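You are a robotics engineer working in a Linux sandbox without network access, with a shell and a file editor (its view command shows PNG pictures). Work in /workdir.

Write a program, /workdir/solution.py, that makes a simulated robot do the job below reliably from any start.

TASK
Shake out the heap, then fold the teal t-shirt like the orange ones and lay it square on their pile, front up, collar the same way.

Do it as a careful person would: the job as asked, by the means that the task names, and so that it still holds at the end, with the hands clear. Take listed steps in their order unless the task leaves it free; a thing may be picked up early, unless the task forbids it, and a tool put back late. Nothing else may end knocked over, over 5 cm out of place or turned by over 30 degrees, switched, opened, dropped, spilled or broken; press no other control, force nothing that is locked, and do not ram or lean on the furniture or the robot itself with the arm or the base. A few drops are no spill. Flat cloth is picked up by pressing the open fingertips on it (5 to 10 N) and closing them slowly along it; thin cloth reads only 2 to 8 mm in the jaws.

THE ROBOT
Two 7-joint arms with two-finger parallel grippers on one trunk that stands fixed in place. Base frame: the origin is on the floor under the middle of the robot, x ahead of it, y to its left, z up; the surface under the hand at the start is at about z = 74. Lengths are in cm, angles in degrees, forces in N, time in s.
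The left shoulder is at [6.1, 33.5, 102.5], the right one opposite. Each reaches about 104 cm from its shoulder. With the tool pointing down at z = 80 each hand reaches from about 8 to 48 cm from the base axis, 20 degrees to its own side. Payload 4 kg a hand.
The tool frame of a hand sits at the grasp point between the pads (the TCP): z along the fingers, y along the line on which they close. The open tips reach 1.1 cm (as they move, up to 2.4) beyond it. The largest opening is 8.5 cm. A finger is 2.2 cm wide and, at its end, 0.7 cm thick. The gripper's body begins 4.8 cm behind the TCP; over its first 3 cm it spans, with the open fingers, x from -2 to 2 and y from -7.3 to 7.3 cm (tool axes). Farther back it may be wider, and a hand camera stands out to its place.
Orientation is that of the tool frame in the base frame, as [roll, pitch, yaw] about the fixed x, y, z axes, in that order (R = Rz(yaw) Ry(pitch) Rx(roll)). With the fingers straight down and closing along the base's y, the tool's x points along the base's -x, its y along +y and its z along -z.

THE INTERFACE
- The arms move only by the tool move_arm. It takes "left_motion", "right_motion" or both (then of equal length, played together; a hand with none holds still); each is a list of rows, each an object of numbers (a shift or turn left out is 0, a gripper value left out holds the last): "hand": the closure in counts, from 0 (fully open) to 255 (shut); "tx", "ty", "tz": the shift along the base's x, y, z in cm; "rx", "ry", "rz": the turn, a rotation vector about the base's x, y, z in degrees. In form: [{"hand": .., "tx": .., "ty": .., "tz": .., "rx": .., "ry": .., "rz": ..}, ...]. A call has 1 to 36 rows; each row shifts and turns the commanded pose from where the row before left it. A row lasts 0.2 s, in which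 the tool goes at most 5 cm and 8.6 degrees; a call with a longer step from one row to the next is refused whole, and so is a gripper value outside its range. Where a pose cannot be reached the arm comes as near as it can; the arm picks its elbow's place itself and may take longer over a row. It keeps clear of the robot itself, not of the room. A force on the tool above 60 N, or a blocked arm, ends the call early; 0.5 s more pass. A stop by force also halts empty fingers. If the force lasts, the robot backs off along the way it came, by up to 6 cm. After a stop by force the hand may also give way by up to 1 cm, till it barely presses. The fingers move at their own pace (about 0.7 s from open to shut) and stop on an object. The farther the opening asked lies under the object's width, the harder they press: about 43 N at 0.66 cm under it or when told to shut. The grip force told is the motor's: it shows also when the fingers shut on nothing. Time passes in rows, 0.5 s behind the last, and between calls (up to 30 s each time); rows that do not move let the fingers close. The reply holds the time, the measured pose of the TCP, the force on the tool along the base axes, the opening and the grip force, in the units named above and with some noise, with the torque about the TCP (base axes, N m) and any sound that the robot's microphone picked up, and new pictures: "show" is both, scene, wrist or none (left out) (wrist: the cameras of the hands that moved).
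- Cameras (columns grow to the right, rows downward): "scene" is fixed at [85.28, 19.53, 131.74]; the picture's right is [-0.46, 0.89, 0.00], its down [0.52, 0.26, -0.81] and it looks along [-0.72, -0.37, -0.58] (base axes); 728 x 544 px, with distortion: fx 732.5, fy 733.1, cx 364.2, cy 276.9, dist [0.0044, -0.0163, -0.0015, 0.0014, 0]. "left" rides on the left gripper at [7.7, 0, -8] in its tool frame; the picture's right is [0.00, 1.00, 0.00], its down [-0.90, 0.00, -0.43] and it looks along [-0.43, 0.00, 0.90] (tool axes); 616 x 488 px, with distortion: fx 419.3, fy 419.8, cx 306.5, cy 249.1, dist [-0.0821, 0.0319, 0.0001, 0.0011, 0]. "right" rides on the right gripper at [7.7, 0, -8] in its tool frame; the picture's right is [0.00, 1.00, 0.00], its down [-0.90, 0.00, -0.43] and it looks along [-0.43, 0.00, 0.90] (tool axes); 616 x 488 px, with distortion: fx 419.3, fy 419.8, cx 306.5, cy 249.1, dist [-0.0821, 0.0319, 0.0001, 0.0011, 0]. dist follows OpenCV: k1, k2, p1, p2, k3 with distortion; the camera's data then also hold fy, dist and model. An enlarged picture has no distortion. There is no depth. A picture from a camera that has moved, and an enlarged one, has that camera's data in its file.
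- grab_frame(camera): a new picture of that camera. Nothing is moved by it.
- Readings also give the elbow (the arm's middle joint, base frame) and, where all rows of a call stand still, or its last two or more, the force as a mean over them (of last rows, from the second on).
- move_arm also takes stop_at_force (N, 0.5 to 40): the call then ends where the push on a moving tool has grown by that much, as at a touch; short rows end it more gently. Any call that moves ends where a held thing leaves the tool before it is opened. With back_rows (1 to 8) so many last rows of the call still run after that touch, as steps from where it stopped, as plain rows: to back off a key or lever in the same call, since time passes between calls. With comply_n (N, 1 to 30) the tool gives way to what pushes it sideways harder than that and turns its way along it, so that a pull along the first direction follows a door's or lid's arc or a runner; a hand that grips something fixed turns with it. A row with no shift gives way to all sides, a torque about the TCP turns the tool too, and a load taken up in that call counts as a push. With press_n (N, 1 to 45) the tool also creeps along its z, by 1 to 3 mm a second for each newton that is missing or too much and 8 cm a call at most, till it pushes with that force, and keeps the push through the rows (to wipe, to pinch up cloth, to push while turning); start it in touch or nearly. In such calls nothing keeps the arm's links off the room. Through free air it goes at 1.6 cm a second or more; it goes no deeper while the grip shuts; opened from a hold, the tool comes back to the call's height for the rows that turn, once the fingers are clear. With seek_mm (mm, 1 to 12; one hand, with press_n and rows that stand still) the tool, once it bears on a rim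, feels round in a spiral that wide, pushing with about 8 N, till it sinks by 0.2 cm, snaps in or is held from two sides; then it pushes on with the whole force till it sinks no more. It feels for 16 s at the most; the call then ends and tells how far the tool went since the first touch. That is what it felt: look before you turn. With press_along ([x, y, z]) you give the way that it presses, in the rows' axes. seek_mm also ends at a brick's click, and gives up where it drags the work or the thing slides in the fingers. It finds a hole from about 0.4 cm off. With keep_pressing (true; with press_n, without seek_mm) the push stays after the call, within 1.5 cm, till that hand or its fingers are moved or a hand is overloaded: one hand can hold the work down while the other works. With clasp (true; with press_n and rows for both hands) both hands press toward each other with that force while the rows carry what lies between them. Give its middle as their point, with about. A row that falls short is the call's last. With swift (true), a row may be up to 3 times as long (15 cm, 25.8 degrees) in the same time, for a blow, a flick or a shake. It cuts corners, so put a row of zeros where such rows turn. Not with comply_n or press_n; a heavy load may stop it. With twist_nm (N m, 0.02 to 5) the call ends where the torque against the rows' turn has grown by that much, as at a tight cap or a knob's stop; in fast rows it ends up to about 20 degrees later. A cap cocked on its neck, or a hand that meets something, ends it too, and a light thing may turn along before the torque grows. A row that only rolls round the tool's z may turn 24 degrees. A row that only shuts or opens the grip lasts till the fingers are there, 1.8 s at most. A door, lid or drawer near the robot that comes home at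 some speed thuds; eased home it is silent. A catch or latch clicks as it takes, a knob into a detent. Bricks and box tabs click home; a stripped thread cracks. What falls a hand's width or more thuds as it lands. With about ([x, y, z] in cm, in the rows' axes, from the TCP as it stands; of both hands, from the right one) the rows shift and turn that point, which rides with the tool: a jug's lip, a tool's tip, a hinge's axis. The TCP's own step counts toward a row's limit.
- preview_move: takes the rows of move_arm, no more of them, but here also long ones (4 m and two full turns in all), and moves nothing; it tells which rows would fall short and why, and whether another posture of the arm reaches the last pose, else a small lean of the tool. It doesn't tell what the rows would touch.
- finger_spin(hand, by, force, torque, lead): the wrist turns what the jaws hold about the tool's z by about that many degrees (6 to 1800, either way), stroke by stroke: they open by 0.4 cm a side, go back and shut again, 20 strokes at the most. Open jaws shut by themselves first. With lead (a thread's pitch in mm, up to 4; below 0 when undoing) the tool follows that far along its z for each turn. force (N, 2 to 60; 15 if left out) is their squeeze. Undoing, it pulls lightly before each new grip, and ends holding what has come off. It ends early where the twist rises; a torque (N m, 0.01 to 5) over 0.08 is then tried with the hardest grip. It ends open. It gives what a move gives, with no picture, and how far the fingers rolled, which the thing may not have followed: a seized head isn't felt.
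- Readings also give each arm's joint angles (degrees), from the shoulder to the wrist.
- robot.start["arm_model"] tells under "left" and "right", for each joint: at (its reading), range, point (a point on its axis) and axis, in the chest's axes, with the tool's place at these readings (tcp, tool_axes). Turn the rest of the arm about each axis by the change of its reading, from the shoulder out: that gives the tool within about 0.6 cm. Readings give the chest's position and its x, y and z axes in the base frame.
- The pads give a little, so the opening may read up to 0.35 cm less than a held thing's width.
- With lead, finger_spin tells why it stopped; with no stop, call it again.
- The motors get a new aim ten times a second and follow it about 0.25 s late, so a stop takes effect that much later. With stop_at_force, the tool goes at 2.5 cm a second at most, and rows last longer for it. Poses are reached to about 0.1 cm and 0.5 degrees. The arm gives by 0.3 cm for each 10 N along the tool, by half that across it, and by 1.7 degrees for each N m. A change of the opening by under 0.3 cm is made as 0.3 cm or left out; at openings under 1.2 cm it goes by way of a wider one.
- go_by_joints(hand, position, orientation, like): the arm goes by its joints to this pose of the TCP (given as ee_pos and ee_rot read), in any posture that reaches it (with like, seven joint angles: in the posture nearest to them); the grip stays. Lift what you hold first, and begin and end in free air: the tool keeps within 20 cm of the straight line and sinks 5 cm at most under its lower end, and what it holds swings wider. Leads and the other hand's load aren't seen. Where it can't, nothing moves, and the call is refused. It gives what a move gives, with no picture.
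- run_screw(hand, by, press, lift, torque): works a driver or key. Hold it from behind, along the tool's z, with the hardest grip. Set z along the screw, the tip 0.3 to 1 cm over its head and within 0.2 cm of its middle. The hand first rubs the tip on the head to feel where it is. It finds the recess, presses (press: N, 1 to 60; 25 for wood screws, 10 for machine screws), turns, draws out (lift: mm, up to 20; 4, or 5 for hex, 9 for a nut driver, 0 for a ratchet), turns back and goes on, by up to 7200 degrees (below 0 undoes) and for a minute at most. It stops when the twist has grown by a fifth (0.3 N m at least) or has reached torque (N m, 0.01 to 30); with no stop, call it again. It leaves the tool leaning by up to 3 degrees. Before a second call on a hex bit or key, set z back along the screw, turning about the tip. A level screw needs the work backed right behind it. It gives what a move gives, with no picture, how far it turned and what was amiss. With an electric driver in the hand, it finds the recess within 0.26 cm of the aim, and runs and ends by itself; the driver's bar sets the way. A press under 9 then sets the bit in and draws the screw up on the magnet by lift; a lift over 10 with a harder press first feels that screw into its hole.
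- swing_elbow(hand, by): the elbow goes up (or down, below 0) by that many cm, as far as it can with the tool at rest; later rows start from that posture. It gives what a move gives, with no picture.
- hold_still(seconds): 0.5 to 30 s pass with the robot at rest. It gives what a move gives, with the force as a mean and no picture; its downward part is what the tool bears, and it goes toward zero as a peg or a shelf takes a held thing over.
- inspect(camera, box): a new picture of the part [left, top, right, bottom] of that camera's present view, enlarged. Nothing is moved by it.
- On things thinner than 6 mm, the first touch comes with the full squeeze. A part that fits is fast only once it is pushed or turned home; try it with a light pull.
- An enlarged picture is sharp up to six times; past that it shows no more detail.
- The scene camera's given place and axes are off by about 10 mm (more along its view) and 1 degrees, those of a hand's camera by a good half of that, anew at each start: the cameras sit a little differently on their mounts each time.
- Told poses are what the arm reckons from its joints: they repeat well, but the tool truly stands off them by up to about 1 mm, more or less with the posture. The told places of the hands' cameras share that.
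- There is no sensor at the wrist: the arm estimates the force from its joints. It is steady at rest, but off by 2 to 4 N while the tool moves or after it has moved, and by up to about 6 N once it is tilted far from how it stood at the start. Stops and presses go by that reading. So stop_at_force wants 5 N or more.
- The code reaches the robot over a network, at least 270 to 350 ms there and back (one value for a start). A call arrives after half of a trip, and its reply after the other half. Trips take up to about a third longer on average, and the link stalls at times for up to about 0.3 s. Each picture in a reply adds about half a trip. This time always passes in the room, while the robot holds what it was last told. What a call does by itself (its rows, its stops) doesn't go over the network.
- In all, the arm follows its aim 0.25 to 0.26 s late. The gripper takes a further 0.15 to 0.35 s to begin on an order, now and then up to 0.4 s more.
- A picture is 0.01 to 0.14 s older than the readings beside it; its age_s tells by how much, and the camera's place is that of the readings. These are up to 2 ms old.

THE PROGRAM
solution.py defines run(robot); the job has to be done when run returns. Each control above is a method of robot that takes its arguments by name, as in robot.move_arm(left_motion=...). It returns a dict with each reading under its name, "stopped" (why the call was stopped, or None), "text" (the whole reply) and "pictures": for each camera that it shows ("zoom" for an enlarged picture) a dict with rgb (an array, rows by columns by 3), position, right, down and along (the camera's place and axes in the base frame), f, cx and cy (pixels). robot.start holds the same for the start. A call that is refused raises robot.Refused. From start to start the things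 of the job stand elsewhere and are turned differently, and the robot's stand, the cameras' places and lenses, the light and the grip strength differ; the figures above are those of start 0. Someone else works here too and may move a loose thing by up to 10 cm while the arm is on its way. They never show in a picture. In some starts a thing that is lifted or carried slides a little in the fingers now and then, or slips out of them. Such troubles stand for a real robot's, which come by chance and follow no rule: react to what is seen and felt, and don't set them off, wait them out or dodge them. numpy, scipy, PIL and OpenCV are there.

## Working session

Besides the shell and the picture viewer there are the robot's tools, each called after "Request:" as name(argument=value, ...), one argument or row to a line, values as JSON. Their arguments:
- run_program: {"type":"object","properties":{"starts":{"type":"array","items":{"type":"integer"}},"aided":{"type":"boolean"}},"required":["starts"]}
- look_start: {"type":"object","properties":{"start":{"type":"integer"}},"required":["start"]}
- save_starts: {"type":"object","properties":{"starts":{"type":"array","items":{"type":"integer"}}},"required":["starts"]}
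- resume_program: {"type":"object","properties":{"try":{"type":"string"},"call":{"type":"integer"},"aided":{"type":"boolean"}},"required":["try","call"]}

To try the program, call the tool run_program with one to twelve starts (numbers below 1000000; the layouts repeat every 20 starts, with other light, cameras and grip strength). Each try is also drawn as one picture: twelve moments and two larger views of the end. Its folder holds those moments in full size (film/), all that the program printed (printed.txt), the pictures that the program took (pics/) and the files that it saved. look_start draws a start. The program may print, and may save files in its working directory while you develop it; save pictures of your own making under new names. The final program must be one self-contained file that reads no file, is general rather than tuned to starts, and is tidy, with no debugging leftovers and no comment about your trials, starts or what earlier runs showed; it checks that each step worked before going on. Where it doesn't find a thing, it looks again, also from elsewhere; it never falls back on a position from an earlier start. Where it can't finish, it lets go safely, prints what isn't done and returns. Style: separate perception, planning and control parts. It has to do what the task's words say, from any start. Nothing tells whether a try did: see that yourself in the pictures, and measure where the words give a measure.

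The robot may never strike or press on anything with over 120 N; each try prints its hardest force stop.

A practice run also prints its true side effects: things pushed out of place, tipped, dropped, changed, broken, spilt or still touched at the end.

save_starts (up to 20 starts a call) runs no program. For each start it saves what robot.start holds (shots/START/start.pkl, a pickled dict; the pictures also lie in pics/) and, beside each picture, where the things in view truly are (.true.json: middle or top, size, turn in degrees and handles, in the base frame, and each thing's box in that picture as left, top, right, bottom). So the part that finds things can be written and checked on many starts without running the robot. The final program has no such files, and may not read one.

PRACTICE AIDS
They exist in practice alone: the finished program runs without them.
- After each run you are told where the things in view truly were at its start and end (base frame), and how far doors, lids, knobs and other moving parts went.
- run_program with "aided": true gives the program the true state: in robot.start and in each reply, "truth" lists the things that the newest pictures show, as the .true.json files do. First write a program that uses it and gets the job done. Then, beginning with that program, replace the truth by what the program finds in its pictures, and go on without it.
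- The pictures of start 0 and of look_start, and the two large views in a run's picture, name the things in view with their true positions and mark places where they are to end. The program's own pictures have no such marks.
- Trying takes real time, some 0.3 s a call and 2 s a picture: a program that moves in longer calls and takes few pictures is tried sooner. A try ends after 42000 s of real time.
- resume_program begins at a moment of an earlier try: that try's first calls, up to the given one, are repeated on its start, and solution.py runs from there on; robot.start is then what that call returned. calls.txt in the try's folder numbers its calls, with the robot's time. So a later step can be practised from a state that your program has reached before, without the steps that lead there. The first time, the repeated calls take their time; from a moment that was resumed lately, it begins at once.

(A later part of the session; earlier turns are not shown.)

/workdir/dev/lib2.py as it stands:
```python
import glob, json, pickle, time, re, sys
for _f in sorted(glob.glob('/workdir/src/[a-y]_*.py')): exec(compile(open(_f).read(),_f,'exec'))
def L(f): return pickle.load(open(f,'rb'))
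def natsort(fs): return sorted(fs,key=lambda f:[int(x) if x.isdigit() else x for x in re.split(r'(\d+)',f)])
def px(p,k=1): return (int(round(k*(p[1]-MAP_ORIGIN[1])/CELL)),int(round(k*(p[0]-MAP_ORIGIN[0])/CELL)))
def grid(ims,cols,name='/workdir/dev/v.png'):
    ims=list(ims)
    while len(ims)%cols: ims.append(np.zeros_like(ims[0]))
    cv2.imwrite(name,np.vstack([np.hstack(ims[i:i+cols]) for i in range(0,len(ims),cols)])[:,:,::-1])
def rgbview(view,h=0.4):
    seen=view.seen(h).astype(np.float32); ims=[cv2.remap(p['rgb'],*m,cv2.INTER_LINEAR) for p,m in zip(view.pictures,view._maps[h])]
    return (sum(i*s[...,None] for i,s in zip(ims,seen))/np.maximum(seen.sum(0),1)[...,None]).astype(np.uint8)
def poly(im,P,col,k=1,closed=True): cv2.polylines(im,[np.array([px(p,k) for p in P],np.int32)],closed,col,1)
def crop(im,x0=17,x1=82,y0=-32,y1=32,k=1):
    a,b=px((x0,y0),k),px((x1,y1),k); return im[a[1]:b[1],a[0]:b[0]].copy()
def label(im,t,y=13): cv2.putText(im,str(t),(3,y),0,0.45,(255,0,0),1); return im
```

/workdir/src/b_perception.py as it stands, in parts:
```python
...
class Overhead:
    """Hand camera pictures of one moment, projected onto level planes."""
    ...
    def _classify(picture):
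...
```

```bash
cd /workdir && cat src/c_arms.py src/d_handlings.py
```

```text
# ----------------------------------------------------------------------------
# Planning: from fingertip tracks to poses of the hands
# ----------------------------------------------------------------------------
# A waypoint is (x, y, fingertip height, heading of the closing line, wished lean x and y).
# A pose is (x, y, z of the TCP, yaw of the hand's camera, lean x and y); the lean is
# the angle by which the fingers point along x and y instead of straight down.

SHOULDERS = {side: np.array([6.0, 33.5 * OUTWARD[side], 102.5]) for side in SIDES}
UPPER_ARM, FOREARM, HAND, FINGERTIP = 42.1, 31.4, 31.0, 2.3
LIMB_RADIUS = 4.7
FULLY_OPEN, RELEASE_OPENING = 8.5, 3.0
WRIST_ROLL = (-160.0, 153.0)
LEAN_CHANGES = np.array(list(product(np.arange(-70, 71, 2.0), repeat=2)))

LOOK_POSES = {side: np.array([47, 15 * OUTWARD[side], 126, 0, 25, 0.0]) for side in SIDES}
REST_POSES = {side: np.array([44, 31 * OUTWARD[side], 124, 0, 20, 0.0]) for side in SIDES}


def waypoint(xy, height, across, lean=(0, 0)):
    return np.array([*xy, height, across, *lean], float)


def tilting(lean):
    lean = np.asarray(lean)
    return Rotation.from_rotvec(np.stack([lean[..., 1], -lean[..., 0], 0 * lean[..., 0]], axis=-1), degrees=True)


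def rotation_of(pose):
    return tilting(pose[4:]) * Rotation.from_euler("xz", [180, pose[3]], degrees=True)


def pose_of(position, angles, yaw_near):
    """The pose for a TCP reading, with its yaw taken nearest to yaw_near."""
    rotation = Rotation.from_euler("xyz", angles, degrees=True)
    fingers = rotation.apply([0, 0, 1])
    lean = np.degrees(np.arccos(np.clip(-fingers[2], -1, 1))) * unit(fingers[:2])
    yaw = heading((tilting(lean).inv() * rotation).apply([1, 0, 0]))
    return np.array([*position, yaw_near + wrap(yaw - yaw_near), *lean])


def arm_shape(side, tcp, fingers):
    """Wrist and raised elbow, both from the shoulder, for a TCP and the way its fingers point."""
    wrist = tcp - HAND * fingers - SHOULDERS[side]
    span, toward = np.linalg.norm(wrist, axis=-1, keepdims=True), unit(wrist)
    along = (span ** 2 + UPPER_ARM ** 2 - FOREARM ** 2) / (2 * span)
    raised = unit([0, 0, 1] - toward * toward[..., 2:])
    return wrist, along * toward + np.sqrt(np.maximum(UPPER_ARM ** 2 - along ** 2, 0)) * raised


def reaching(side, point, pinching):
    """The pose for a waypoint that leans as little more than wished as the arm needs, or None.

    A pinch leans about its closing line if it can, so that both fingertips touch.
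    """
    leans = point[4:] + LEAN_CHANGES
    fingers = tilting(leans).apply([0, 0, -1])
    tcp = np.array([*point[:2], TABLE_Z + point[2]]) - FINGERTIP * fingers
    wrist, elbow = arm_shape(side, tcp, fingers)
    span = np.linalg.norm(wrist, axis=1)
    bend = np.degrees(np.arccos(np.clip(np.sum(unit(wrist - elbow) * fingers, axis=1), -1, 1)))
    cost = np.sum(LEAN_CHANGES ** 2, axis=1) + 8 * pinching * (LEAN_CHANGES @ direction(point[3])) ** 2
    cost[(span > 71) | (span < 27) | (bend > 104) | (np.linalg.norm(leans, axis=1) > 70)] = np.inf
    best = cost.argmin()
    return np.array([*tcp[best], point[3], *leans[best]]) if np.isfinite(cost[best]) else None


class Arm:
    """An arm's chain of joints. It follows the tool by the least change of their angles."""

    def __init__(self, start, side):
        model, chest = start["arm_model"][side], np.array(start["chest axes"], float)
        self.zero = np.array(model["at"])
        self.pivots, self.axes = model["point"] @ chest + start["chest position"], unit(model["axis"] @ chest)
        self.tcp = model["tcp"] @ chest + start["chest position"]
        self.tool = Rotation.from_matrix((model["tool_axes"] @ chest).T).as_matrix()

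    def placed(self, angles):
        """The TCP, the tool's rotation, and the joints' pivots and axes at these angles."""
        turn, shift, pivots, axes = np.eye(3), np.zeros(3), [], []
        steps = Rotation.from_rotvec(self.axes * (angles - self.zero)[:, None], degrees=True).as_matrix()
        for pivot, axis, step in zip(self.pivots, self.axes, steps):
            pivots.append(turn @ pivot + shift)
            axes.append(turn @ axis)
            turn = turn @ step
            shift = pivots[-1] - turn @ pivot
        return turn @ self.tcp + shift, Rotation.from_matrix(turn @ self.tool), np.array(pivots), np.array(axes)

    def limb(self, angles, poses):
        """Points from the elbow to the gripper, as the tool goes through closely spaced poses."""
        angles, points = np.array(angles, float), []
        for pose in np.repeat(poses, 2, axis=0):
            tcp, tool, pivots, axes = self.placed(angles)
            error = np.r_[pose[:3] - tcp, HAND * (rotation_of(pose) * tool.inv()).as_rotvec()]
            jacobian = np.hstack([np.cross(axes, tcp - pivots), HAND * axes])
            angles += np.degrees(jacobian @ np.linalg.solve(jacobian.T @ jacobian + 4 * np.eye(6), error))
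            points.append([*np.linspace(pivots[3], pivots[5], 8), *np.linspace(pivots[5], tcp, 8)[1:5]])
        return np.array(points[1::2])


def arms_keep_clear(left, right, wall):
    """Whether two limbs keep off each other, and the right one off the wall."""
    return distance(left[:, :, None], right[:, None]).min() > 2 * LIMB_RADIUS and right[..., 1].min() > wall + LIMB_RADIUS + 1


def gripper_balls(pose, opening):
    """Balls (x, y, height above the table, radius) that cover a gripper and its camera."""
    finger = [[0, opening / 2 + 0.1, 1.4, 0.9], [0, opening / 2 + 1.0, -1.8, 1.3],
              [0, 3.9 + 0.2 * opening, -6.0, 1.7], [7.7, 3.3, -8.5, 2.2]]
    balls = np.array([*finger, *(np.array(finger) * [1, -1, 1, 1]), [7.7, 0, -8.5, 2.2], [0, 0, -11, 4.2]])
    return np.column_stack([pose[:3] + rotation_of(pose).apply(balls[:, :3]) - [0, 0, TABLE_Z], balls[:, 3]])


def passage(start, end):
    """Steps from one pair of poses to another, on which the hands go round each other."""
    end = {**start, **end}
    middle = {side: (start[side] + end[side]) / 2 for side in SIDES}
    apart = (middle["left"] - middle["right"])[:2]
    spacing = max(distance(poses["left"][:2], poses["right"][:2]) for poses in (start, end))
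    widening = max(0.0, spacing + 4 - np.linalg.norm(apart)) / 2 if spacing < 45 else 0.0
    for side in SIDES:
        middle[side][:2] += OUTWARD[side] * widening * unit(apart)
    return [middle, end]


@dataclass
class Handling:
    """One piece of work on the cloth: a track of waypoints for each hand that takes part.

    A track begins where the hand pinches. The hand opens before the last two waypoints.
    """
    name: str
    tracks: np.ndarray
    opening: float
    thickness: float = 0.4      # of the cloth at the pinch, at most
    all_layers: float = 0.0     # what shut jaws read at least if no layer is left behind
    twist: float = 10.0         # by which a hand may turn less than its track
    hanging: int = 0            # the waypoint at which the cloth is to hang free for a moment
    shake: bool = False
    onto: tuple = ()            # things that the cloth lies on or is to be laid on

    def deeper(self, depth):
        """The same with the pinches so much farther inside the cloth."""
        tracks = self.tracks.copy()
        tracks[:, :2, :2] -= depth * direction(tracks[:, 0, 3]).T[:, None]
        return replace(self, tracks=tracks)


@dataclass
class Plan:
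    """A handling with a hand and its poses chosen for each track."""
    handling: Handling
    poses: dict

    def steps(self, start, stop=None):
        return [{side: poses[index] for side, poses in self.poses.items()}
                for index in range(self.handling.tracks.shape[1])[start:stop]]

    def above(self, height):
        """The poses so high over the pinch."""
        return {side: poses[0] + [0, 0, height, 0, 0, 0] for side, poses in self.poses.items()}

    @property
    def approach(self):
        return passage(LOOK_POSES, {**REST_POSES, **self.above(13)})

    @property
    def route(self):
        """Both hands' poses from the looking poses through the work and back."""
        work = [{**REST_POSES, **step} for step in self.steps(0)]
        return [LOOK_POSES, *self.approach, *work, *passage(work[-1], LOOK_POSES)]


def keeps_clear(poses, handling, room):
    """Whether a gripper keeps off the things on the table, and pinches over the table."""
    openings = [0.5] * (len(poses) - 4) + [RELEASE_OPENING] * 3
    way = [(poses[0] + [0, 0, height, 0, 0, 0], handling.opening) for height in (0, 3, 6)]
    for start, end, opening in zip(poses, poses[1:], openings):
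        way += [(pose, opening) for pose in np.linspace(start, end, 4)[1:] if pose[2] < TABLE_Z + 16]
    balls = np.array([gripper_balls(pose, opening) for pose, opening in way])
    return room.clearance(balls, handling.onto).min() > 0.3 and balls[0, [0, 4], 0].min() > room.table_edge + 0.4


def keeps_apart(plan):
    """Whether the grippers and their cameras keep off each other all the way."""
    route = plan.route
    for start, end in zip(route, route[1:]):
        for share in np.arange(1, 6) / 5:
            left, right = (gripper_balls(start[side] + share * (end[side] - start[side]), plan.handling.opening)
                           for side in SIDES)
            if (distance(left[:, None, :3], right[:, :3]) - left[:, None, 3] - right[:, 3]).min() < 1.5:
                return False
    return True


def arms_gap(plan):
    """How near a forearm comes to the other arm, if both elbows are raised."""
    if len(plan.poses) < 2:
        return np.inf
    limbs = []
    for side, poses in plan.poses.items():
        poses = np.vstack([poses, plan.above(13)[side]])
        fingers = tilting(poses[:, 4:]).apply([0, 0, -1])
        wrist, elbow = arm_shape(side, poses[:, :3], fingers)
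        limbs.append(SHOULDERS[side] + np.array([*np.linspace(elbow, wrist, 6), wrist + 8 * fingers, wrist + 16 * fingers]))
    return distance(limbs[0][:, None], limbs[1]).min()


def track_poses(side, track, handling, room):
    """Cost and poses of each way round in which a hand can follow a track freely.

    A hand whose camera is in the way may tip that camera up.
    """
    for camera, tipping in product((-90, 90), (0, 20)):
        tipped = track + [[0, 0, 0, 0, *(tipping * direction(across + camera))] for across in track[:, 3]]
        poses = [reaching(side, point, index == 0) for index, point in enumerate(tipped)]
        if any(pose is None for pose in poses) or abs(poses[0][4:] @ direction(track[0, 3])) > 12:
            continue
        poses = np.array(poses)
        bearings = np.array([heading(pose[:3] - SHOULDERS[side]) for pose in poses])
        wished_roll = OUTWARD[side] * (track[:, 3] + camera - bearings)
        wished_roll -= 360 * round((wished_roll.min() + wished_roll.max()) / 720)
        wrist_roll = np.clip(wished_roll, *WRIST_ROLL)
        poses[:, 3] = bearings + OUTWARD[side] * wrist_roll
        twist = np.abs(wished_roll - wrist_roll).max()
        if twist <= handling.twist and keeps_clear(poses, handling, room):
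            leaning = np.abs(poses[:, 4:] - track[:, 4:]).max(axis=0).sum()
            crossing = max(0.0, -(OUTWARD[side] * poses[:, 1]).min())
            yield np.abs(wrist_roll).max() / 10 + twist + leaning + crossing, poses


def plans_for(handling, room):
    """The ways in which the hands can do a handling without meeting anything, easiest first."""
    found = []
    for sides in permutations(SIDES, len(handling.tracks)):
        if len(sides) == 2:
            apart = unit((handling.tracks[0] - handling.tracks[1])[:, :2]) * OUTWARD[sides[0]]
            if apart[:, 1].min() < -0.45:
                continue
        choices = [list(track_poses(side, track, handling, room)) for side, track in zip(sides, handling.tracks)]
        for choice in product(*choices):
            costs, poses = zip(*choice)
            plan = Plan(handling, dict(zip(sides, poses)))
            found.append((sum(costs) + 6 * max(0.0, 16 - arms_gap(plan)), plan))
    return filter(keeps_apart, (plan for _, plan in sorted(found, key=lambda item: item[0])))


# ----------------------------------------------------------------------------
# Planning: what the fingertips do with the cloth
# ----------------------------------------------------------------------------

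@dataclass
class Bite:
    """How open jaws stand on an edge: their opening, and how far the outer finger is outside it."""
    opening: float
    outside: float

    @property
    def depth(self):
        return self.opening - self.outside

    def at(self, edge, outward):
        return waypoint(edge - (self.opening / 2 - self.outside) * direction(outward), 0.0, outward)


THIN_BITE, THICK_BITE = Bite(3.6, 0.2), Bite(4.8, 0.6)
HANG_HEIGHT = 60.0
CREASES = FOLDED_SIZE[1] / 2 - np.array([0.25, 0.8])    # from the middle line, at the sleeve and at the hem
BEND = 0.6      # what a crease takes up of the cloth


@dataclass
class Fold:
    """How the fingertips turn an edge over."""
    lift: float     # by which they rise more than the flap is long
    slack: float    # by which they stop short of stretching the flap
    level: float    # height at which they let go
    sweep: float    # how far they brush the edge flat


SLEEVE_FOLD, SEAM_FOLD, HEM_FOLD = Fold(-0.2, 0.8, 2.6, 3.0), Fold(1.3, -0.3, 2.6, 2.0), Fold(-1.5, -1.8, 3.4, 3.0)


def letting_go(track, way, sweep):
    """A track with the waypoints on which the opened hand sweeps the edge flat along way, and rises."""
    return [*track, *(track[-1] + [*(sweep * way), rise, 0, 0, 0] for rise in (0.2, 12))]


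def footprint(outline, pinches):
    """Balls that cover a cloth's outline and the grippers at its (edge, outward) pinches."""
    balls = [[*point, 1.6, 0.0] for point in resample(outline, 2.5)[0]]
    for edge, outward in pinches:
        pose = np.array([*THIN_BITE.at(np.array(edge), outward)[:2], TABLE_Z + FINGERTIP, outward + 90, 0, 0])
        balls += list(gripper_balls(pose, THIN_BITE.opening)[[0, 1, 2, 4, 5, 6]])
    return np.array(balls)


def roomiest(room, balls, angles):
    """The frame near the robot in which a footprint keeps clearest of everything."""
    places = np.array(list(product(np.arange(0, 13.0), np.arange(-36, 12.0))))
    best, place = -np.inf, None
    for angle in angles:
        turned = Frame(np.zeros(2), angle).to_world(balls[:, :2])
        origins = places + [room.table_edge + 3.5 - turned[:, 0].min(), 0]
        laid = np.dstack([origins[:, None] + turned, np.broadcast_to(balls[:, 2:], (len(origins), len(balls), 2))])
        crowding = np.log(np.exp(-room.clearance(laid) / 1.5).sum(axis=1) + 0.1)
        score = -1.5 * crowding - 0.25 * np.abs(room.table_edge + places[:, 0] - 24)
        if score.max() > best:
            best, place = score.max(), Frame(origins[score.argmax()], angle)
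    return place


def folding_place(room):
    """Where the open shirt is to lie, collar toward the robot, with room to fold it."""
    pinches = [(mirrored(spot, flank), 90 * flank) for spot in (CUFF, SEAM_END) for flank in FLANKS]
    return roomiest(room, footprint(SHIRT_OUTLINE, pinches), np.arange(-12, 21, 4.0))


def turning_place(room):
    """Where the shirt can lie crosswise, halfway through a turn that is too far for one go."""
    outline = np.clip(SHIRT_OUTLINE, [0, -19], [36, 19])
    return roomiest(room, footprint(outline, [(on_top_edge(15 * flank), 180) for flank in FLANKS]), (80, 90, 100))


def draping(depth):
    """Distance still to go and height, as cloth that hangs so deep is laid down on the table."""
    return [(depth + 2, depth + 8), (depth + 0.5, depth), (depth - 8, depth - 4.5), (8, 11.5), (2, 3.5), (0, 1.0)]


HANGING = 4     # the waypoint of a lay at which the cloth hangs free


def lay_tracks(pinches, centre, turn, way, profile, slack):
    """Tracks that lift two pinched points, turn them together and lay the cloth along way."""
    pinches = np.array(pinches)
    start = pinches[:, :2].mean(axis=0)
    spread = pinches[:, :2] - start
    spread -= slack / 2 * unit(spread)
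    hanging, top, first = centre - profile[0][0] * way, profile[0][1], pinches[0, 2] + 7
    course = [(start + share * (hanging - start), share * turn, first + rise * (top - first))
              for share, rise in ((0, 0), (0.3, 0.55), (0.65, 0.9))]
    course += [(centre - ahead * way, turn, height) for ahead, height in profile]
    return [[pinch] + [waypoint(Frame(place, angle).to_world(offset), height, pinch[3] + angle)
                       for place, angle, height in course] for pinch, offset in zip(pinches, spread)]


def hang_and_trail(room, tips, thickness, onto=()):
    """Hang the cloth from a tip, shake it and trail it on the table, so that its lowest tip lies free."""
    length, bite = 52.0, THIN_BITE if thickness < 1 else THICK_BITE
    trail = np.array([[0, 1], [25, 8], [length + 3, 5], [length + 3, -5], [25, -8], [0, -1]])
    place = roomiest(room, footprint(trail, [((0, 0), 180), ((length, 0), 0)]), (30, 40, 50))
    way = -direction(place.angle)
    for tip, outward in tips:
        pinch = bite.at(tip, outward)
        across = outward + wrap(heading(way) - outward, 90)
        track = [pinch, pinch + [0, 0, 14 + thickness, 0, 0, 0], waypoint(place.origin - 38 * way, HANG_HEIGHT, across)]
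        track += [waypoint(place.origin - ahead * way, height, across)
                  for ahead, height in ((length + 3, length - 4), (9, 14), (2, 2.0))]
        yield Handling("shake out", np.array([letting_go(track, way, 1.5)]), bite.opening, thickness,
                       twist=40.0, hanging=2, shake=True, onto=onto)


def stretch_and_lay(room, ends):
    """Lift two far ends, shake the cloth between them and lay it toward the robot."""
    half, depth = distance(ends[0][0], ends[1][0]) / 2, 29.0
    shape = np.array([[0, half], [16, half - 3], [depth, 10], [depth, -10], [16, 3 - half], [0, -half]])
    later = [(mirrored(spot, flank), 45 * flank) for spot in ((9, 26), (30, 4)) for flank in FLANKS]
    place = roomiest(room, footprint(shape, [((0, half), 90), ((0, -half), -90), *later]), (-20, -10, 0, 10, 20))
    pinches = [THIN_BITE.at(tip, outward) for tip, outward in ends]
    turn = wrap(place.angle + 90 - heading(pinches[0] - pinches[1]), 90)
    profile = [(depth + 3, depth + 18)] + draping(depth)[1:]
    tracks = lay_tracks(pinches, place.origin, turn, -direction(place.angle), profile, slack=THIN_BITE.opening)
    tracks = [letting_go(track, direction(track[-1][3]), 1.5) for track in tracks]
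    yield Handling("stretch", np.array(tracks), THIN_BITE.opening, 1.0, twist=40.0, hanging=HANGING, shake=True)


def lay_open(hold, place, flip):
    """Lift the shirt by a hold and lay it open at a place, turned over or not."""
    pinches = [THIN_BITE.at(edge, hold.outward) for edge in hold.edges]
    spots = hold.spots * [1, -1 if flip else 1] - [hold.sense * THIN_BITE.depth, 0]
    ends, way = place.to_world(spots), hold.sense * direction(place.angle)
    turn = wrap(heading(ends[1] - ends[0]) - heading(hold.edges[1] - hold.edges[0]))
    depth = SHIRT_LENGTH / 2 + abs(spots[:, 0].mean() - SHIRT_LENGTH / 2)
    tracks = lay_tracks(pinches, ends.mean(axis=0), turn, way, draping(depth), slack=0.8)
    return Handling("lay open", np.array([letting_go(track, way, 1.5) for track in tracks]), THIN_BITE.opening,
                    twist=20.0, hanging=HANGING)


def fold_track(edge, crease, bite, fold):
    """The track on which an edge is pinched, lifted over a point of its crease and laid down beyond it."""
    way = unit(crease - edge)
    pinch, hinge = bite.at(edge, heading(-way)), crease - BEND * way
    flap = distance(hinge, edge) - bite.depth
    top = flap + fold.lift
    course = [(pinch[:2], 0.8), (hinge, top), (hinge + 0.6 * top * way, 0.8 * top), (hinge + (flap - fold.slack) * way, fold.level)]
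    return letting_go([pinch] + [waypoint(xy, height, pinch[3]) for xy, height in course], way, fold.sweep)


def fold_flank(frame, edges, flank, inset):
    """Turn one flank, sleeve and all, over onto the shirt's back. The sleeve may be taken inside its edge."""
    tracks = []
    for (down, sideways), crease, fold, inside in zip(frame.to_local(edges), CREASES, (SLEEVE_FOLD, SEAM_FOLD), (inset, 0.0)):
        line = frame.to_world([[down, sideways - flank * inside], [down, flank * crease]])
        tracks.append(fold_track(*line, THIN_BITE, fold))
    return Handling("fold a flank", np.array(tracks), THIN_BITE.opening)


def fold_in_half(cloth, strip):
    """Turn the hem over onto the shoulders."""
    for half_spacing in (7.0, 7.6):
        spots = [[strip.length, strip.hem_offset + flank * half_spacing] for flank in FLANKS]
        edges = edge_points(cloth, strip.frame, spots, 0, 3.0)
        if edges is not None:
            creases = strip.frame.to_world([[FOLDED_SIZE[0], strip.hem_offset / 2 + flank * half_spacing] for flank in FLANKS])
            tracks = [fold_track(edge, crease, THICK_BITE, HEM_FOLD) for edge, crease in zip(edges, creases)]
            yield Handling("fold in half", np.array(tracks), THICK_BITE.opening, 0.9, all_layers=0.28)


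def carry_to_pile(cloth, packet, pile):
    """Lift the face-down packet by its fold and drape it face up on the pile, collar end first."""
    way, depth, level = -direction(pile.frame.angle), packet.size[0] - THICK_BITE.depth, pile.height
    centre = pile.frame.origin + (depth + 2 * BEND - packet.size[0] / 2) * way
    profile = [(ahead, level + height) for ahead, height in
               ((depth + 4, depth + 7), (depth + 2, depth + 0.5), (depth - 5, depth - 3), (2, 4.2), (0, 2.0))]
    for half_spacing in (7.0, 7.6):
        spots = [[-packet.size[0] / 2, flank * half_spacing] for flank in FLANKS]
        edges = edge_points(cloth, packet.frame, spots, 180, 3.0)
        if edges is not None:
            pinches = [THICK_BITE.at(edge, packet.frame.angle + 180) for edge in edges]
            tracks = lay_tracks(pinches, centre, wrap(pile.frame.angle + 180 - packet.frame.angle), way, profile, slack=0.0)
            yield Handling("carry to the pile", np.array([letting_go(track, way, 3.5) for track in tracks]),
                           THICK_BITE.opening, 1.0, all_layers=0.4, hanging=HANGING, onto=("orange",))
```

```bash
cd /workdir && cat src/e_control.py src/f_task.py
```

```text
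# ----------------------------------------------------------------------------
# Control
# ----------------------------------------------------------------------------

BRISK, STEADY, SLOW = 4.8, 3.2, 1.3     # cm a row
ROWS_A_CALL = 36
PINCH_FORCE = 8.0
EMPTY_JAWS = 0.08
LOOK_POSTURE = [27, 5, -7, 67, 14, 86, -32]     # from here the wrists can roll far both ways


class Interrupted(Exception):
    """A move was stopped or fell short."""


class Missed(Interrupted):
    """A pinch caught nothing, or the cloth slipped out of it."""


def closure(opening):
    return round(255 * (1 - opening / FULLY_OPEN))


class Hands:
    """Moves both arms through poses and tells when that went wrong."""

    def __init__(self, robot):
        self.robot, self.state = robot, robot.start
        self.yaws = {side: 0.0 for side in SIDES}
        self.arms = {side: Arm(robot.start, side) for side in SIDES}

    def poses(self):
        return {side: pose_of(self.state[side + "_ee_pos"], self.state[side + "_ee_rot"], self.yaws[side])
                for side in SIDES}

    def take_posture(self, poses):
        """Go by the joints to poses, with the arms that are far from the looking posture."""
        for side, pose in poses.items():
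            if np.abs(np.array(self.state[side + "_joint angles"]) - LOOK_POSTURE).max() > 7:
                angles = rotation_of(pose).as_euler("xyz", degrees=True)
                self.state = self.robot.go_by_joints(hand=side, position=pose[:3].tolist(), orientation=angles.tolist(),
                                                     like=LOOK_POSTURE)
                self.yaws[side] = pose[3]

    def _course(self, legs, turn_a_row):
        """The poses of both hands after each row, for (step, cm a row) legs; the present ones first."""
        course = [self.poses()]
        for step, pace in legs:
            start, end = course[-1], {**course[-1], **step}
            changes = np.array([end[side] - start[side] for side in SIDES])
            count = max(1, np.linalg.norm(changes[:, :3], axis=1).max() / pace,
                        np.linalg.norm(changes[:, 3:], axis=1).max() / turn_a_row)
            for share in np.linspace(0, 1, int(np.ceil(count)) + 1)[1:]:
                course.append({side: start[side] + share * change for side, change in zip(SIDES, changes)})
        return course

    @staticmethod
    def _rows(course, side):
        rows = []
        for start, end in zip(course, course[1:]):
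            turn = (rotation_of(end[side]) * rotation_of(start[side]).inv()).as_rotvec(degrees=True)
            rows.append(dict(zip(("tx", "ty", "tz", "rx", "ry", "rz"), map(float, [*(end[side] - start[side])[:3], *turn]))))
        return rows

    def _play(self, rows, **options):
        self.state = self.robot.move_arm(**{side + "_motion": motion for side, motion in rows.items()}, **options)
        if reason := self.state["stopped"]:
            raise Missed(reason) if "left the tool" in reason else Interrupted(reason)

    def _grip(self, sides, opening):
        self._play({side: [{"hand": closure(opening)}] for side in sides})

    def move(self, legs, opening=None, **options):
        """Go through (step, cm a row) legs, setting the jaws on the way, and check the arrival."""
        course = self._course(legs, 8.0)
        sides = [side for side in SIDES if any(side in step for step, _ in legs)]
        while len(course) > 1:
            part, course = course[:ROWS_A_CALL + 1], course[ROWS_A_CALL:]
            rows = {side: self._rows(part, side) for side in sides}
            if opening is not None:
                rows = {side: [dict(row, hand=closure(opening)) for row in motion] for side, motion in rows.items()}
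            self.yaws = {side: (part[0][side][3] + part[-1][side][3]) / 2 for side in SIDES}
            self._play(rows, **(options if len(course) < 2 else {}))
            self.yaws = {side: part[-1][side][3] for side in SIDES}
            if max(distance(self.poses()[side][:3], part[-1][side][:3]) for side in sides) > 2.5:
                raise Interrupted("a hand fell short")

    def pictures_from(self, poses):
        """Open the hands, go to poses and take the hand cameras' pictures at rest."""
        self.move([(step, BRISK) for step in [*passage(self.poses(), poses), poses]], FULLY_OPEN, show="wrist")
        return {side: self.state["pictures"][side] for side in poses}

    def can_do(self, plan, wall):
        """Whether the arms keep clear through a plan and back, and the robot's own preview lets them through."""
        course = self._course([(step, BRISK) for step in plan.route], 8.0)
        limbs = [self.arms[side].limb(self.state[side + "_joint angles"], [step[side] for step in course]) for side in SIDES]
        if not arms_keep_clear(*limbs, wall):
            return False
        course = self._course([(step, 100.0) for step in plan.route], 100.0)
        for part in (course, course[:-2]):
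            try:
                reply = self.robot.preview_move(**{side + "_motion": self._rows(part, side) for side in SIDES})
                return "fall short" not in reply["text"]
            except self.robot.Refused:
                continue
        return False

    def _holding(self, side):
        return EMPTY_JAWS < self.state[side + "_gripper_width"] < RELEASE_OPENING - 0.5

    def _touch_down(self, sides, depth):
        rows = [{"tz": -0.5}] * round(depth / 0.5 - 0.6)
        self.state = self.robot.move_arm(**{side + "_motion": rows for side in sides}, stop_at_force=PINCH_FORCE)

    def _pinch(self, plan):
        handling = plan.handling
        legs = [(step, BRISK) for step in plan.approach] + [(plan.above(handling.thickness + 0.3), SLOW)]
        self.move(legs, handling.opening)
        if handling.thickness > 1.0:
            self._touch_down(plan.poses, handling.thickness)
        self._play({side: [{}, {}, {"hand": 255}] for side in plan.poses}, press_n=PINCH_FORCE)
        if not all(map(self._holding, plan.poses)):
            raise Missed("a pinch caught nothing")
        if max(self.state[side + "_gripper_width"] for side in plan.poses) < handling.all_layers:
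            raise Missed("the pinches caught only the top layer")

    def _carry(self, steps):
        low = [min(pose[2] for pose in step.values()) < TABLE_Z + 12 for step in steps]
        self.move([(step, STEADY if slow else BRISK) for step, slow in zip(steps, low)])

    def _shake(self, sides):
        self._play({side: [{"tz": -12}, {"tz": 12}] * 2 + [{}] for side in sides}, swift=True)

    def perform(self, plan):
        """Pinch, carry and let go as planned."""
        hanging = plan.handling.hanging
        self._pinch(plan)
        if hanging:
            self._carry(plan.steps(1, hanging + 1))
        if plan.handling.shake:
            self._shake(plan.poses)
        self._carry(plan.steps(hanging + 1, -2))
        self._grip(plan.poses, RELEASE_OPENING)
        self.move(list(zip(plan.steps(-2), (SLOW, BRISK))))

    def pat(self, side, pose, depth):
        """Press the fingertips lightly down from a pose and lift them again."""
        above = {side: pose + [0, 0, 6, 0, 0, 0]}
        with suppress(Interrupted):
            self.move([(above, BRISK), ({side: pose}, SLOW)], RELEASE_OPENING)
            self._touch_down([side], depth)
            self.move([(above, STEADY)])

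    def put_back(self, plan):
        """After a mishap: bring cloth that is held in the air over the place that it came from."""
        lifted = [side for side, pose in self.poses().items() if self._holding(side) and pose[2] > TABLE_Z + 14]
        if lifted:
            with suppress(Interrupted):
                self.move([(step, STEADY) for step in passage(self.poses(), plan.above(13))])

    def let_go(self):
        """Open the jaws and rise clear of everything on the table."""
        for _ in range(3):
            with suppress(Interrupted):
                self._grip(SIDES, RELEASE_OPENING + 1.5)
                risen = {side: pose + [0, 0, max(0.0, TABLE_Z + 20 - pose[2]), 0, 0, 0] for side, pose in self.poses().items()}
                return self.move([(risen, STEADY)])


# ----------------------------------------------------------------------------
# The job
# ----------------------------------------------------------------------------

MOST_HANDLINGS = 60
MOST_LAYS = 5
PUFFED_HEIGHT = 4.2     # of the packet before it is patted
FIRST_VIEW = (47, 23, 122, 0, 25, 0)
CALIBRATION_VIEWS = [(48, 20, 106, -55, 6, -8), (52, 18, 108, 50, 0, 0), (48, 20, 116, -20, 38, -14)]
OTHER_VIEWS = [(42, 16, 120, 0, 12, 0), (48, 30, 122, 0, 25, 0), (58, 20, 118, 0, 35, 0)]


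class GiveUp(Exception):
    """The job can't be finished."""


def both_hands(view):
    """The left hand's pose and its mirror image for the right hand."""
    return {side: np.array(view, float) * [1, sign, 1, sign, 1, sign] for side, sign in OUTWARD.items()}


class Job:
    """Looks, chooses the next handling, has it done and looks again."""

    def __init__(self, robot):
        self.hands = Hands(robot)
        self.shots = [(side, robot.start["pictures"][side]) for side in SIDES]
        self.mounts = dict.fromkeys(SIDES, np.zeros(6))
        self.room = Room()
        self.view = self.cloth = self.pile = None
        self.handlings = 0
        self.released = []
        self.shirt_angle = self.folded_flank = 0

    # Looking

    def overhead(self, poses):
        try:
            pictures = self.hands.pictures_from(poses)
        except Interrupted:
            self.hands.let_go()
            self.hands.take_posture(LOOK_POSES)
            pictures = self.hands.pictures_from(poses)
        view = Overhead(remounted(picture, self.mounts[side]) for side, picture in pictures.items())
        self.room.update(view)
        return view

    def search(self, find, what):
        """Find something in the present view, or else from other places."""
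        if self.view is None:
            self.view = self.overhead(LOOK_POSES)
            self.hands.take_posture(LOOK_POSES)
        others = iter(OTHER_VIEWS)
        while (found := find(self.view)) is None:
            other = next(others, None)
            if other is None:
                raise GiveUp(f"{what} is nowhere to be seen")
            self.view = self.overhead(both_hands(other))
        return found

    def look(self, height):
        self.cloth = self.search(lambda view: find_cloth(view, height), "the teal shirt")

    def view_of_pile(self, height=117):
        place = self.search(lambda view: self.room.things.get("orange"), "the orange pile").frame.origin
        return self.overhead({"left": np.array([max(place[0] - 3.5, 41), place[1], height, 0, 25, 0])})

    def look_at_pile(self):
        for height in (117, 121, 114):
            self.pile = find_pile(self.view_of_pile(height))
            if self.pile:
                return
        raise GiveUp("the top of the orange pile can't be made out")

    def prepare(self):
        """Calibrate the cameras and survey the table."""
        self.hands.take_posture(both_hands(FIRST_VIEW))
        for views in (CALIBRATION_VIEWS, OTHER_VIEWS):
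            for poses in [*map(both_hands, views), LOOK_POSES]:
                self.shots += self.hands.pictures_from(poses).items()
            mounts = calibrate_mounts(self.shots)
            if mounts:
                self.mounts = mounts
                break
        self.room.table_edge = self.search(find_table_edge, "the table's edge")
        self.view_of_pile()

    # Acting

    def plans(self, handlings):
        """The plans for the handlings that the arms can follow, in the handlings' order."""
        for handling in handlings:
            for plan in islice(plans_for(handling, self.room), 6):
                if self.hands.can_do(plan, self.room.wall):
                    yield plan

    def carry_out(self, plan):
        self.handlings += 1
        self.view, self.released = None, plan.handling.tracks[:, -3, :2]
        try:
            self.hands.perform(plan)
        except Interrupted as trouble:
            print(f"{plan.handling.name}: {trouble}")
            self.hands.put_back(plan)
            self.hands.let_go()
            raise

    def step(self, options, height):
        """Look and do one of the options that the look gives; whether one was done.

        After a miss the next pinch goes a little deeper in the cloth, after a stop another plan is taken.
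        """
        misses = stops = 0
        while misses + stops < 3:
            self.look(height)
            plans = self.plans(handling.deeper(0.6 * misses) for handling in options())
            plan = next(islice(plans, stops, None), None)
            if plan is None:
                return False
            try:
                self.carry_out(plan)
                return True
            except Missed:
                misses += 1
            except Interrupted:
                stops += 1
        return False

    # The options at each step; there are none unless the step before has worked

    def hangs(self):
        tips = find_tips(self.cloth, self.released)
        yield from hang_and_trail(self.room, tips, 0.7 if self.cloth.area > 550 else 3.0)
        middle = [(self.cloth.innermost, angle) for angle in (90, 45, 0, -45)]
        yield from hang_and_trail(self.room, middle, PILE_HEIGHT + 5, onto=("orange", "warm"))

    def stretches(self):
        ends = find_ends(self.cloth)
        return stretch_and_lay(self.room, ends) if distance(ends[0][0], ends[1][0]) > 30 else []

    def face_up(self):
        return find_print(self.view, self.cloth, 0.4) is not None

    def open_lays(self):
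        """The end that hung free last time is held now. A turn too far for one go is made in two."""
        fit, flip = ShirtFit.best(self.cloth), self.face_up()
        top, hem = fit.top_hold(), fit.hem_hold()
        place, aside = folding_place(self.room), turning_place(self.room)
        hem_was_held = hem and distance(hem.edges[:, None], self.released).min(axis=1).max() < 8
        ways = [(top, place, flip), (hem, place, flip)][::1 if hem_was_held else -1]
        ways += [(hold, aside, over) for over in (flip, not flip) for hold in (top, hem)]
        return (lay_open(*way) for way in ways if way[0])

    def flank_folds(self, fit, flank):
        edges = fit.flank_edges(flank)
        if fit.body_is_flat and edges is not None:
            for inset in (0.0, 1.5, 3.0, 4.5):
                yield fold_flank(fit.frame, edges, flank, inset)

    def first_flank_folds(self):
        fit = ShirtFit.best(self.cloth)
        self.shirt_angle = fit.frame.angle
        for self.folded_flank in FLANKS:
            yield from self.flank_folds(fit, self.folded_flank)

    def second_flank_folds(self):
        fit = ShirtFit.best(self.cloth, self.folded_flank)
        edge = side_edge(self.cloth, fit.frame, self.folded_flank)
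        off = edge - np.interp(STATIONS, [CUFF[0], SEAM_END[0]], CREASES)
        if off.max() < 2.2 and off[:6].min() > -2.0 and off.min() > -2.8:
            yield from self.flank_folds(fit, -self.folded_flank)

    def half_folds(self):
        strip = Strip.of(self.cloth, self.shirt_angle)
        self.shirt_angle = strip.frame.angle
        return fold_in_half(self.cloth, strip) if strip.is_even else []

    def carries(self):
        packet = Box.around(self.cloth.outline, FOLDED_HEIGHT).headed(self.shirt_angle + 180)
        if np.abs(packet.size + [2 * BEND, 0] - FOLDED_SIZE).max() < 2.2 and self.cloth.area > 0.82 * packet.size.prod():
            self.look_at_pile()
            yield from carry_to_pile(self.cloth, packet, self.pile)

    # The steps in their order

    def ready_to_fold(self, lays):
        self.look(0.4)
        fit = ShirtFit.best(self.cloth)
        placed = abs(fit.frame.angle) < 35 and not self.face_up()
        return placed and fit.body_is_flat and fit.sleeve_reach() > (18.0 if lays < 3 else 16.5)

    def spread(self):
        """Shake the shirt out and lay it open; whether it then lies face down, ready to be folded."""
        if self.step(self.hangs, 1.0):
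            self.step(self.stretches, 0.8)
        for lays in range(1, MOST_LAYS + 1):
            if not self.step(self.open_lays, 0.4):
                return False
            if self.ready_to_fold(lays):
                return True
        return False

    def fold(self):
        return (self.step(self.first_flank_folds, 0.4) and self.step(self.second_flank_folds, 0.5)
                and self.step(self.half_folds, 0.7))

    def stack(self):
        """Lay the packet on the pile and pat it flat; whether it then lies there as it should."""
        if not (self.step(self.carries, 1.2) and lies_square_on(self.pile, self.view_of_pile())):
            return False
        pose = reaching("left", waypoint(self.pile.frame.origin, self.pile.height + PUFFED_HEIGHT, 0), False)
        if pose is not None:
            self.hands.pat("left", pose, PUFFED_HEIGHT - 1.0)
        return lies_square_on(self.pile, self.view_of_pile())

    def do(self):
        self.prepare()
        while self.handlings < MOST_HANDLINGS:
            before = self.handlings
            if self.spread() and self.fold() and self.stack():
                return
            if self.handlings == before:
                raise GiveUp("no part of the shirt can be reached")
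        raise GiveUp("after many attempts the shirt doesn't lie neatly folded on the pile")


def run(robot):
    job = Job(robot)
    try:
        job.do()
    except (GiveUp, Interrupted, robot.Refused) as reason:
        job.hands.let_go()
        print(f"Not done: {reason}")
```

```bash
cd /workdir && cat dev/tail.py dev/variant.py dev/xbase.py dev/x1.py dev/t_colour.py; ls runs | tail -40
```

```text
# ---- development only -------------------------------------------------------
import os, pickle, time
START = int(os.getcwd().split("start")[-1]) if "start" in os.getcwd() else 0
T0 = time.time(); LIMIT = [800.0]; ACTIVE = [0.0]; SEQ = [0]; FAILS = [0]; SCENE = [True]
def _teal(state):
    for t in state.get("truth", []) or []:
        if "teal" in t["name"]: return {k: t[k] for k in t if k not in ("name", "box")}
_play = Hands._play
def play(self, rows, **options):
    n = len(next(iter(rows.values())))
    held = any(self.state[a + "_gripper_width"] < 2.5 for a in SIDES)
    if SCENE[0] and held and "show" not in options and n > 2: options["show"] = "scene"
    try: _play(self, rows, **options)
    finally:
        s = self.state
        print(f"   t={s['time']} real={time.time()-T0:.0f} n={n} {options} {s['stopped']} |", *(f"{a[0]} {np.round(s[a+'_ee_pos'],1).tolist()} F{s[a+'_contact_force']} w{s[a+'_gripper_width']} g{s[a+'_grasp_force']} q7={s[a+'_joint angles'][6]} el{np.round(s[a+'_elbow']).astype(int).tolist()} |" for a in rows), flush=True)
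        if "short" in s["text"]: print("   TEXT", [x for x in s["text"].split("\n") if "short" in x])
Hands._play = play
_perform = Hands.perform
def perform(self, plan):
    if ACTIVE[0] > LIMIT[0]: raise GiveUp("dev time limit")
    if FAILS[0] >= 4: raise GiveUp("dev: failures in a row")
    print("DO", plan.handling.name, {a: (p[0].round(1).tolist(), p[-3].round(1).tolist()) for a, p in plan.poses.items()}, flush=True)
    self.last_plan = (plan.handling.name, plan.poses); t = self.state["time"]; FAILS[0] += 1
    try: _perform(self, plan); FAILS[0] = 0
    finally: ACTIVE[0] += self.state["time"] - t
Hands.perform = perform
_can = Hands.can_do
def can(self, plan, wall):
    ok = _can(self, plan, wall)
    if not ok: print("   preview refuses", plan.handling.name, {a: p[0].round().tolist() for a, p in plan.poses.items()})
    return ok
Hands.can_do = can
_overhead = Job.overhead
def overhead(self, poses):
    view = _overhead(self, poses); SEQ[0] += 1
    pickle.dump(dict(pictures=view.pictures, truth=self.hands.state.get("truth"), plan=getattr(self.hands, "last_plan", None), edge=self.room.table_edge, mounts=self.mounts,
                     things={k: (b.frame.origin, b.frame.angle, b.size, b.height) for k, b in self.room.things.items()}), open(f"look{SEQ[0]:02d}.pkl", "wb"))
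    print("LOOK", SEQ[0], "t", self.hands.state["time"], "active", round(ACTIVE[0]), _teal(self.hands.state), flush=True)
    return view
Job.overhead = overhead
_step = Job.step
def step(self, options, height):
    name = getattr(options, "__name__", "?")
    def told():
        try:
            if name in ("open_lays", "first_flank_folds", "second_flank_folds"):
                fit = ShirtFit.best(self.cloth, self.folded_flank if name[0] == "s" else 0)
                print(f"   fit sc{fit.score:.0f} at", fit.frame.origin.round(1), f"a{fit.frame.angle:.1f} body {np.mean(fit.gaps[ON_BODY & fit.unfolded] < 1.4):.2f} extra {fit.outside:.0f} up {self.face_up()}")
                if name[0] != "o": print("   edges", *(side_edge(self.cloth, fit.frame, f).round(1) for f in FLANKS))
            if name == "half_folds":
                st = Strip.of(self.cloth, self.shirt_angle); print("   strip", st.frame.origin.round(1), round(st.frame.angle, 1), f"len {st.length:.1f} off {st.collar_offset:.1f} hem {st.hem_offset:.1f}", st.widths.round(1))
            if name == "carries":
                b = Box.around(self.cloth.outline).headed(self.shirt_angle + 180); print("   packet", b.frame.origin.round(1), round(b.frame.angle, 1), b.size.round(1), f"fill {self.cloth.area / b.size.prod():.2f}")
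        except Exception as e: print("   told failed", repr(e))
        return options()
    done = _step(self, told, height); print("STEP", name, done, flush=True)
    return done
Job.step = step
_run = run
def run(robot):
    try: _run(robot)
    finally: print(" " * 3000)
_lso = lies_square_on
def lies_square_on(pile, view):
    ok = _lso(pile, view); c = find_cloth(view, 6.8); sh = c and folded_shirt(view, c, 6.8)
    if sh:
        P = pile.frame.to_local(c.outline)
        print("FINAL", ok, f"turn {wrap(sh.frame.angle - pile.frame.angle):.1f} size", sh.size.round(1), "over", (np.array([P.max(0), -P.min(0)]) - pile.size / 2).round(1).ravel(), f"fill {c.area / sh.size.prod():.2f} out {sticking_out(c, sh):.1f}")
    else: print("FINAL", ok, "no print")
    return ok

# ---- resume harness ----
import glob, json
def xjob(robot, run, look, reuse=True):
    d = pickle.load(open(f"/workdir/runs/{run}_start{START}/look{look:02d}.pkl", "rb")); job = Job.__new__(Job)
    job.hands = Hands(robot); job.handlings = 0; job.mounts = d["mounts"]; job.shirt_angle = job.folded_flank = 0; job.pile = None; job.released = [p[-3, :2] for p in d["plan"][1].values()] if d["plan"] else []
    job.room = Room(); job.room.table_edge = d["edge"]; job.room.things = {k: Box(Frame(o, a), s, h) for k, (o, a, s, h) in d["things"].items()}
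    job.view = Overhead(d["pictures"]) if reuse else None; job.cloth = None
    pickle.dump(d, open("look00.pkl", "wb"))
    return job
def snap(job): job.hands.robot.grab_frame(camera="scene")
def side_view(job, xy, z=76.0):
    """right wrist camera looks obliquely at a spot"""
    job.hands.pictures_from({"right": np.array([xy[0] - 2, xy[1] - 22, z + 16, 90, 0, 62])})
def experiment(robot):
    SCENE[0] = False
    g = globals(); g["SEAM_FOLD"] = Fold(1.3, 0.2, 3.2, 2.0)
    job = xjob(robot, "024", 16)
    job.hands.take_posture(LOOK_POSES)
    job.step(job.first_flank_folds, 0.4) and job.step(job.second_flank_folds, 0.5)
    job.look(0.7); st = Strip.of(job.cloth, job.shirt_angle); print("   strip", st.collar_offset, st.hem_offset, st.widths.round(1))
exec(open('/workdir/dev/lib2.py').read())
import os
def region(p,poly3):
    u,v=project(p,np.array(poly3,float)); m=np.zeros(p['rgb'].shape[:2],np.uint8)
    if (u==-99).any(): return m>0
    cv2.fillPoly(m,[np.round(np.column_stack([u,v])).astype(np.int32)],1); return (m>0)&~finger_zone(p)
rows=[];ims=[]
for s in sorted(int(x) for x in os.listdir('/workdir/shots')):
    d=L(f'/workdir/shots/{s}/start.pkl'); out=[]
    for side in SIDES:
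        p=d['pictures'][side]; T=json.load(open(f'/workdir/shots/{s}/pics/000_{side}.true.json')); T=T if isinstance(T,list) else T.get('things',T)
        lay=Overhead._classify(p); r,g,b=balanced_colours(p['rgb'])
        o=[t for t in T if 'orange' in t['name']]
        if side=='left' and o:
            o=max(o,key=lambda t:t['centre'][2]); F=Frame(np.array(o['centre'][:2]),o['yaw']+90); z=lambda P:np.column_stack([F.to_world(P),np.full(len(P),78.9)])
            top=region(p,z(rectangle(7,13)+[4.5,0])); sun=region(p,z(rectangle(1.4,1.4)+[-4.6,0]))
            if top.sum()>200: out.append(f"orange {lay['orange'][top].mean():.2f} r/g {np.median((r/g)[top]):.2f} r/b {np.median((r/b)[top]):.2f}")
            if sun.sum()>50: out.append(f"sun {lay['yellow'][sun].mean():.2f} g/r {np.median((g/r)[sun]):.2f} g/b {np.median((g/b)[sun]):.2f}")
            w=(lay['warm']>0)&(lay['orange']==0)&(lay['yellow']==0); w=cv2.erode(np.uint8(w),np.ones((5,5),np.uint8))>0
            if w.sum()>50: out.append(f"board r/g {np.median((r/g)[w]):.2f} g/b {np.median((g/b)[w]):.2f}")
        t=cv2.erode(np.uint8(lay['teal']),np.ones((7,7),np.uint8))>0
        if t.sum()>300: out.append(f"teal g/r {np.percentile((g/r)[t],1):.2f} b/g {np.percentile((b/g)[t],1):.2f}-{np.percentile((b/g)[t],99):.2f}")
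        raw=p['rgb'][300:,220:400].reshape(-1,3); c=np.median(raw,axis=0); out.append(f"cast {c.max()/c.min():.2f}")
        if side=='left' and str(s) in sys.argv:
            v=p['rgb']//3
            for n,c in (('warm',(120,60,0)),('orange',(255,90,0)),('teal',(0,200,200)),('yellow',(255,255,0))): v[lay[n]>0]=c
            ims+= [label(cv2.resize(x,None,fx=0.42,fy=0.42,interpolation=cv2.INTER_AREA),s) for x in (p['rgb'],v)]
    print(s,' | '.join(out))
if ims: grid(ims,6)
009_start4
010_start4
011_start4
012_start4
013_start16
013_start6
014_start0
014_start13
014_start16
014_start2
014_start7
014_start9
015_start1
015_start13
015_start2
015_start3
015_start4
015_start5
016_start2
017_start2
018_start2
019_start2
020_start2
021_start106
021_start108
021_start110
021_start111
021_start112
021_start114
022_start112
023_start112
024_start100
024_start101
024_start109
024_start115
024_start116
024_start117
024_start118
024_start119
028_start118
```

```bash
cd /workdir && cat dev/lib2.py && cat > dev/t_glare.py <<'EOF'
exec(open('/workdir/dev/lib2.py').read())
ims=[]
def show(p,name):
    lay=Overhead._classify(p); v=p['rgb']//3
    for n,c in (('warm',(120,60,0)),('orange',(255,90,0)),('teal',(0,200,200)),('yellow',(255,255,0))): v[lay[n]>0]=c
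    ims.extend(label(cv2.resize(x,None,fx=0.6,fy=0.6,interpolation=cv2.INTER_AREA),name) for x in (p['rgb'],v))
for a in sys.argv[1:]:
    if ':' in a:
        r,n,k=a.split(':'); show(L(f'/workdir/runs/{r}/look{int(n):02d}.pkl')['pictures'][int(k)],a)
    else: show(L(f'/workdir/shots/{a}/start.pkl')['pictures']['left'],a)
grid(ims,4)
EOF
python dev/t_glare.py 024_start101:7:0 024_start101:7:1 024_start101:27:0 024_start101:28:0 1009 1050
```

```text
import glob, json, pickle, time, re, sys
for _f in sorted(glob.glob('/workdir/src/[a-y]_*.py')): exec(compile(open(_f).read(),_f,'exec'))
def L(f): return pickle.load(open(f,'rb'))
def natsort(fs): return sorted(fs,key=lambda f:[int(x) if x.isdigit() else x for x in re.split(r'(\d+)',f)])
def px(p,k=1): return (int(round(k*(p[1]-MAP_ORIGIN[1])/CELL)),int(round(k*(p[0]-MAP_ORIGIN[0])/CELL)))
def grid(ims,cols,name='/workdir/dev/v.png'):
    ims=list(ims)
    while len(ims)%cols: ims.append(np.zeros_like(ims[0]))
    cv2.imwrite(name,np.vstack([np.hstack(ims[i:i+cols]) for i in range(0,len(ims),cols)])[:,:,::-1])
def rgbview(view,h=0.4):
    seen=view.seen(h).astype(np.float32); ims=[cv2.remap(p['rgb'],*m,cv2.INTER_LINEAR) for p,m in zip(view.pictures,view._maps[h])]
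    return (sum(i*s[...,None] for i,s in zip(ims,seen))/np.maximum(seen.sum(0),1)[...,None]).astype(np.uint8)
def poly(im,P,col,k=1,closed=True): cv2.polylines(im,[np.array([px(p,k) for p in P],np.int32)],closed,col,1)
def crop(im,x0=17,x1=82,y0=-32,y1=32,k=1):
    a,b=px((x0,y0),k),px((x1,y1),k); return im[a[1]:b[1],a[0]:b[0]].copy()
def label(im,t,y=13): cv2.putText(im,str(t),(3,y),0,0.45,(255,0,0),1); return im
```

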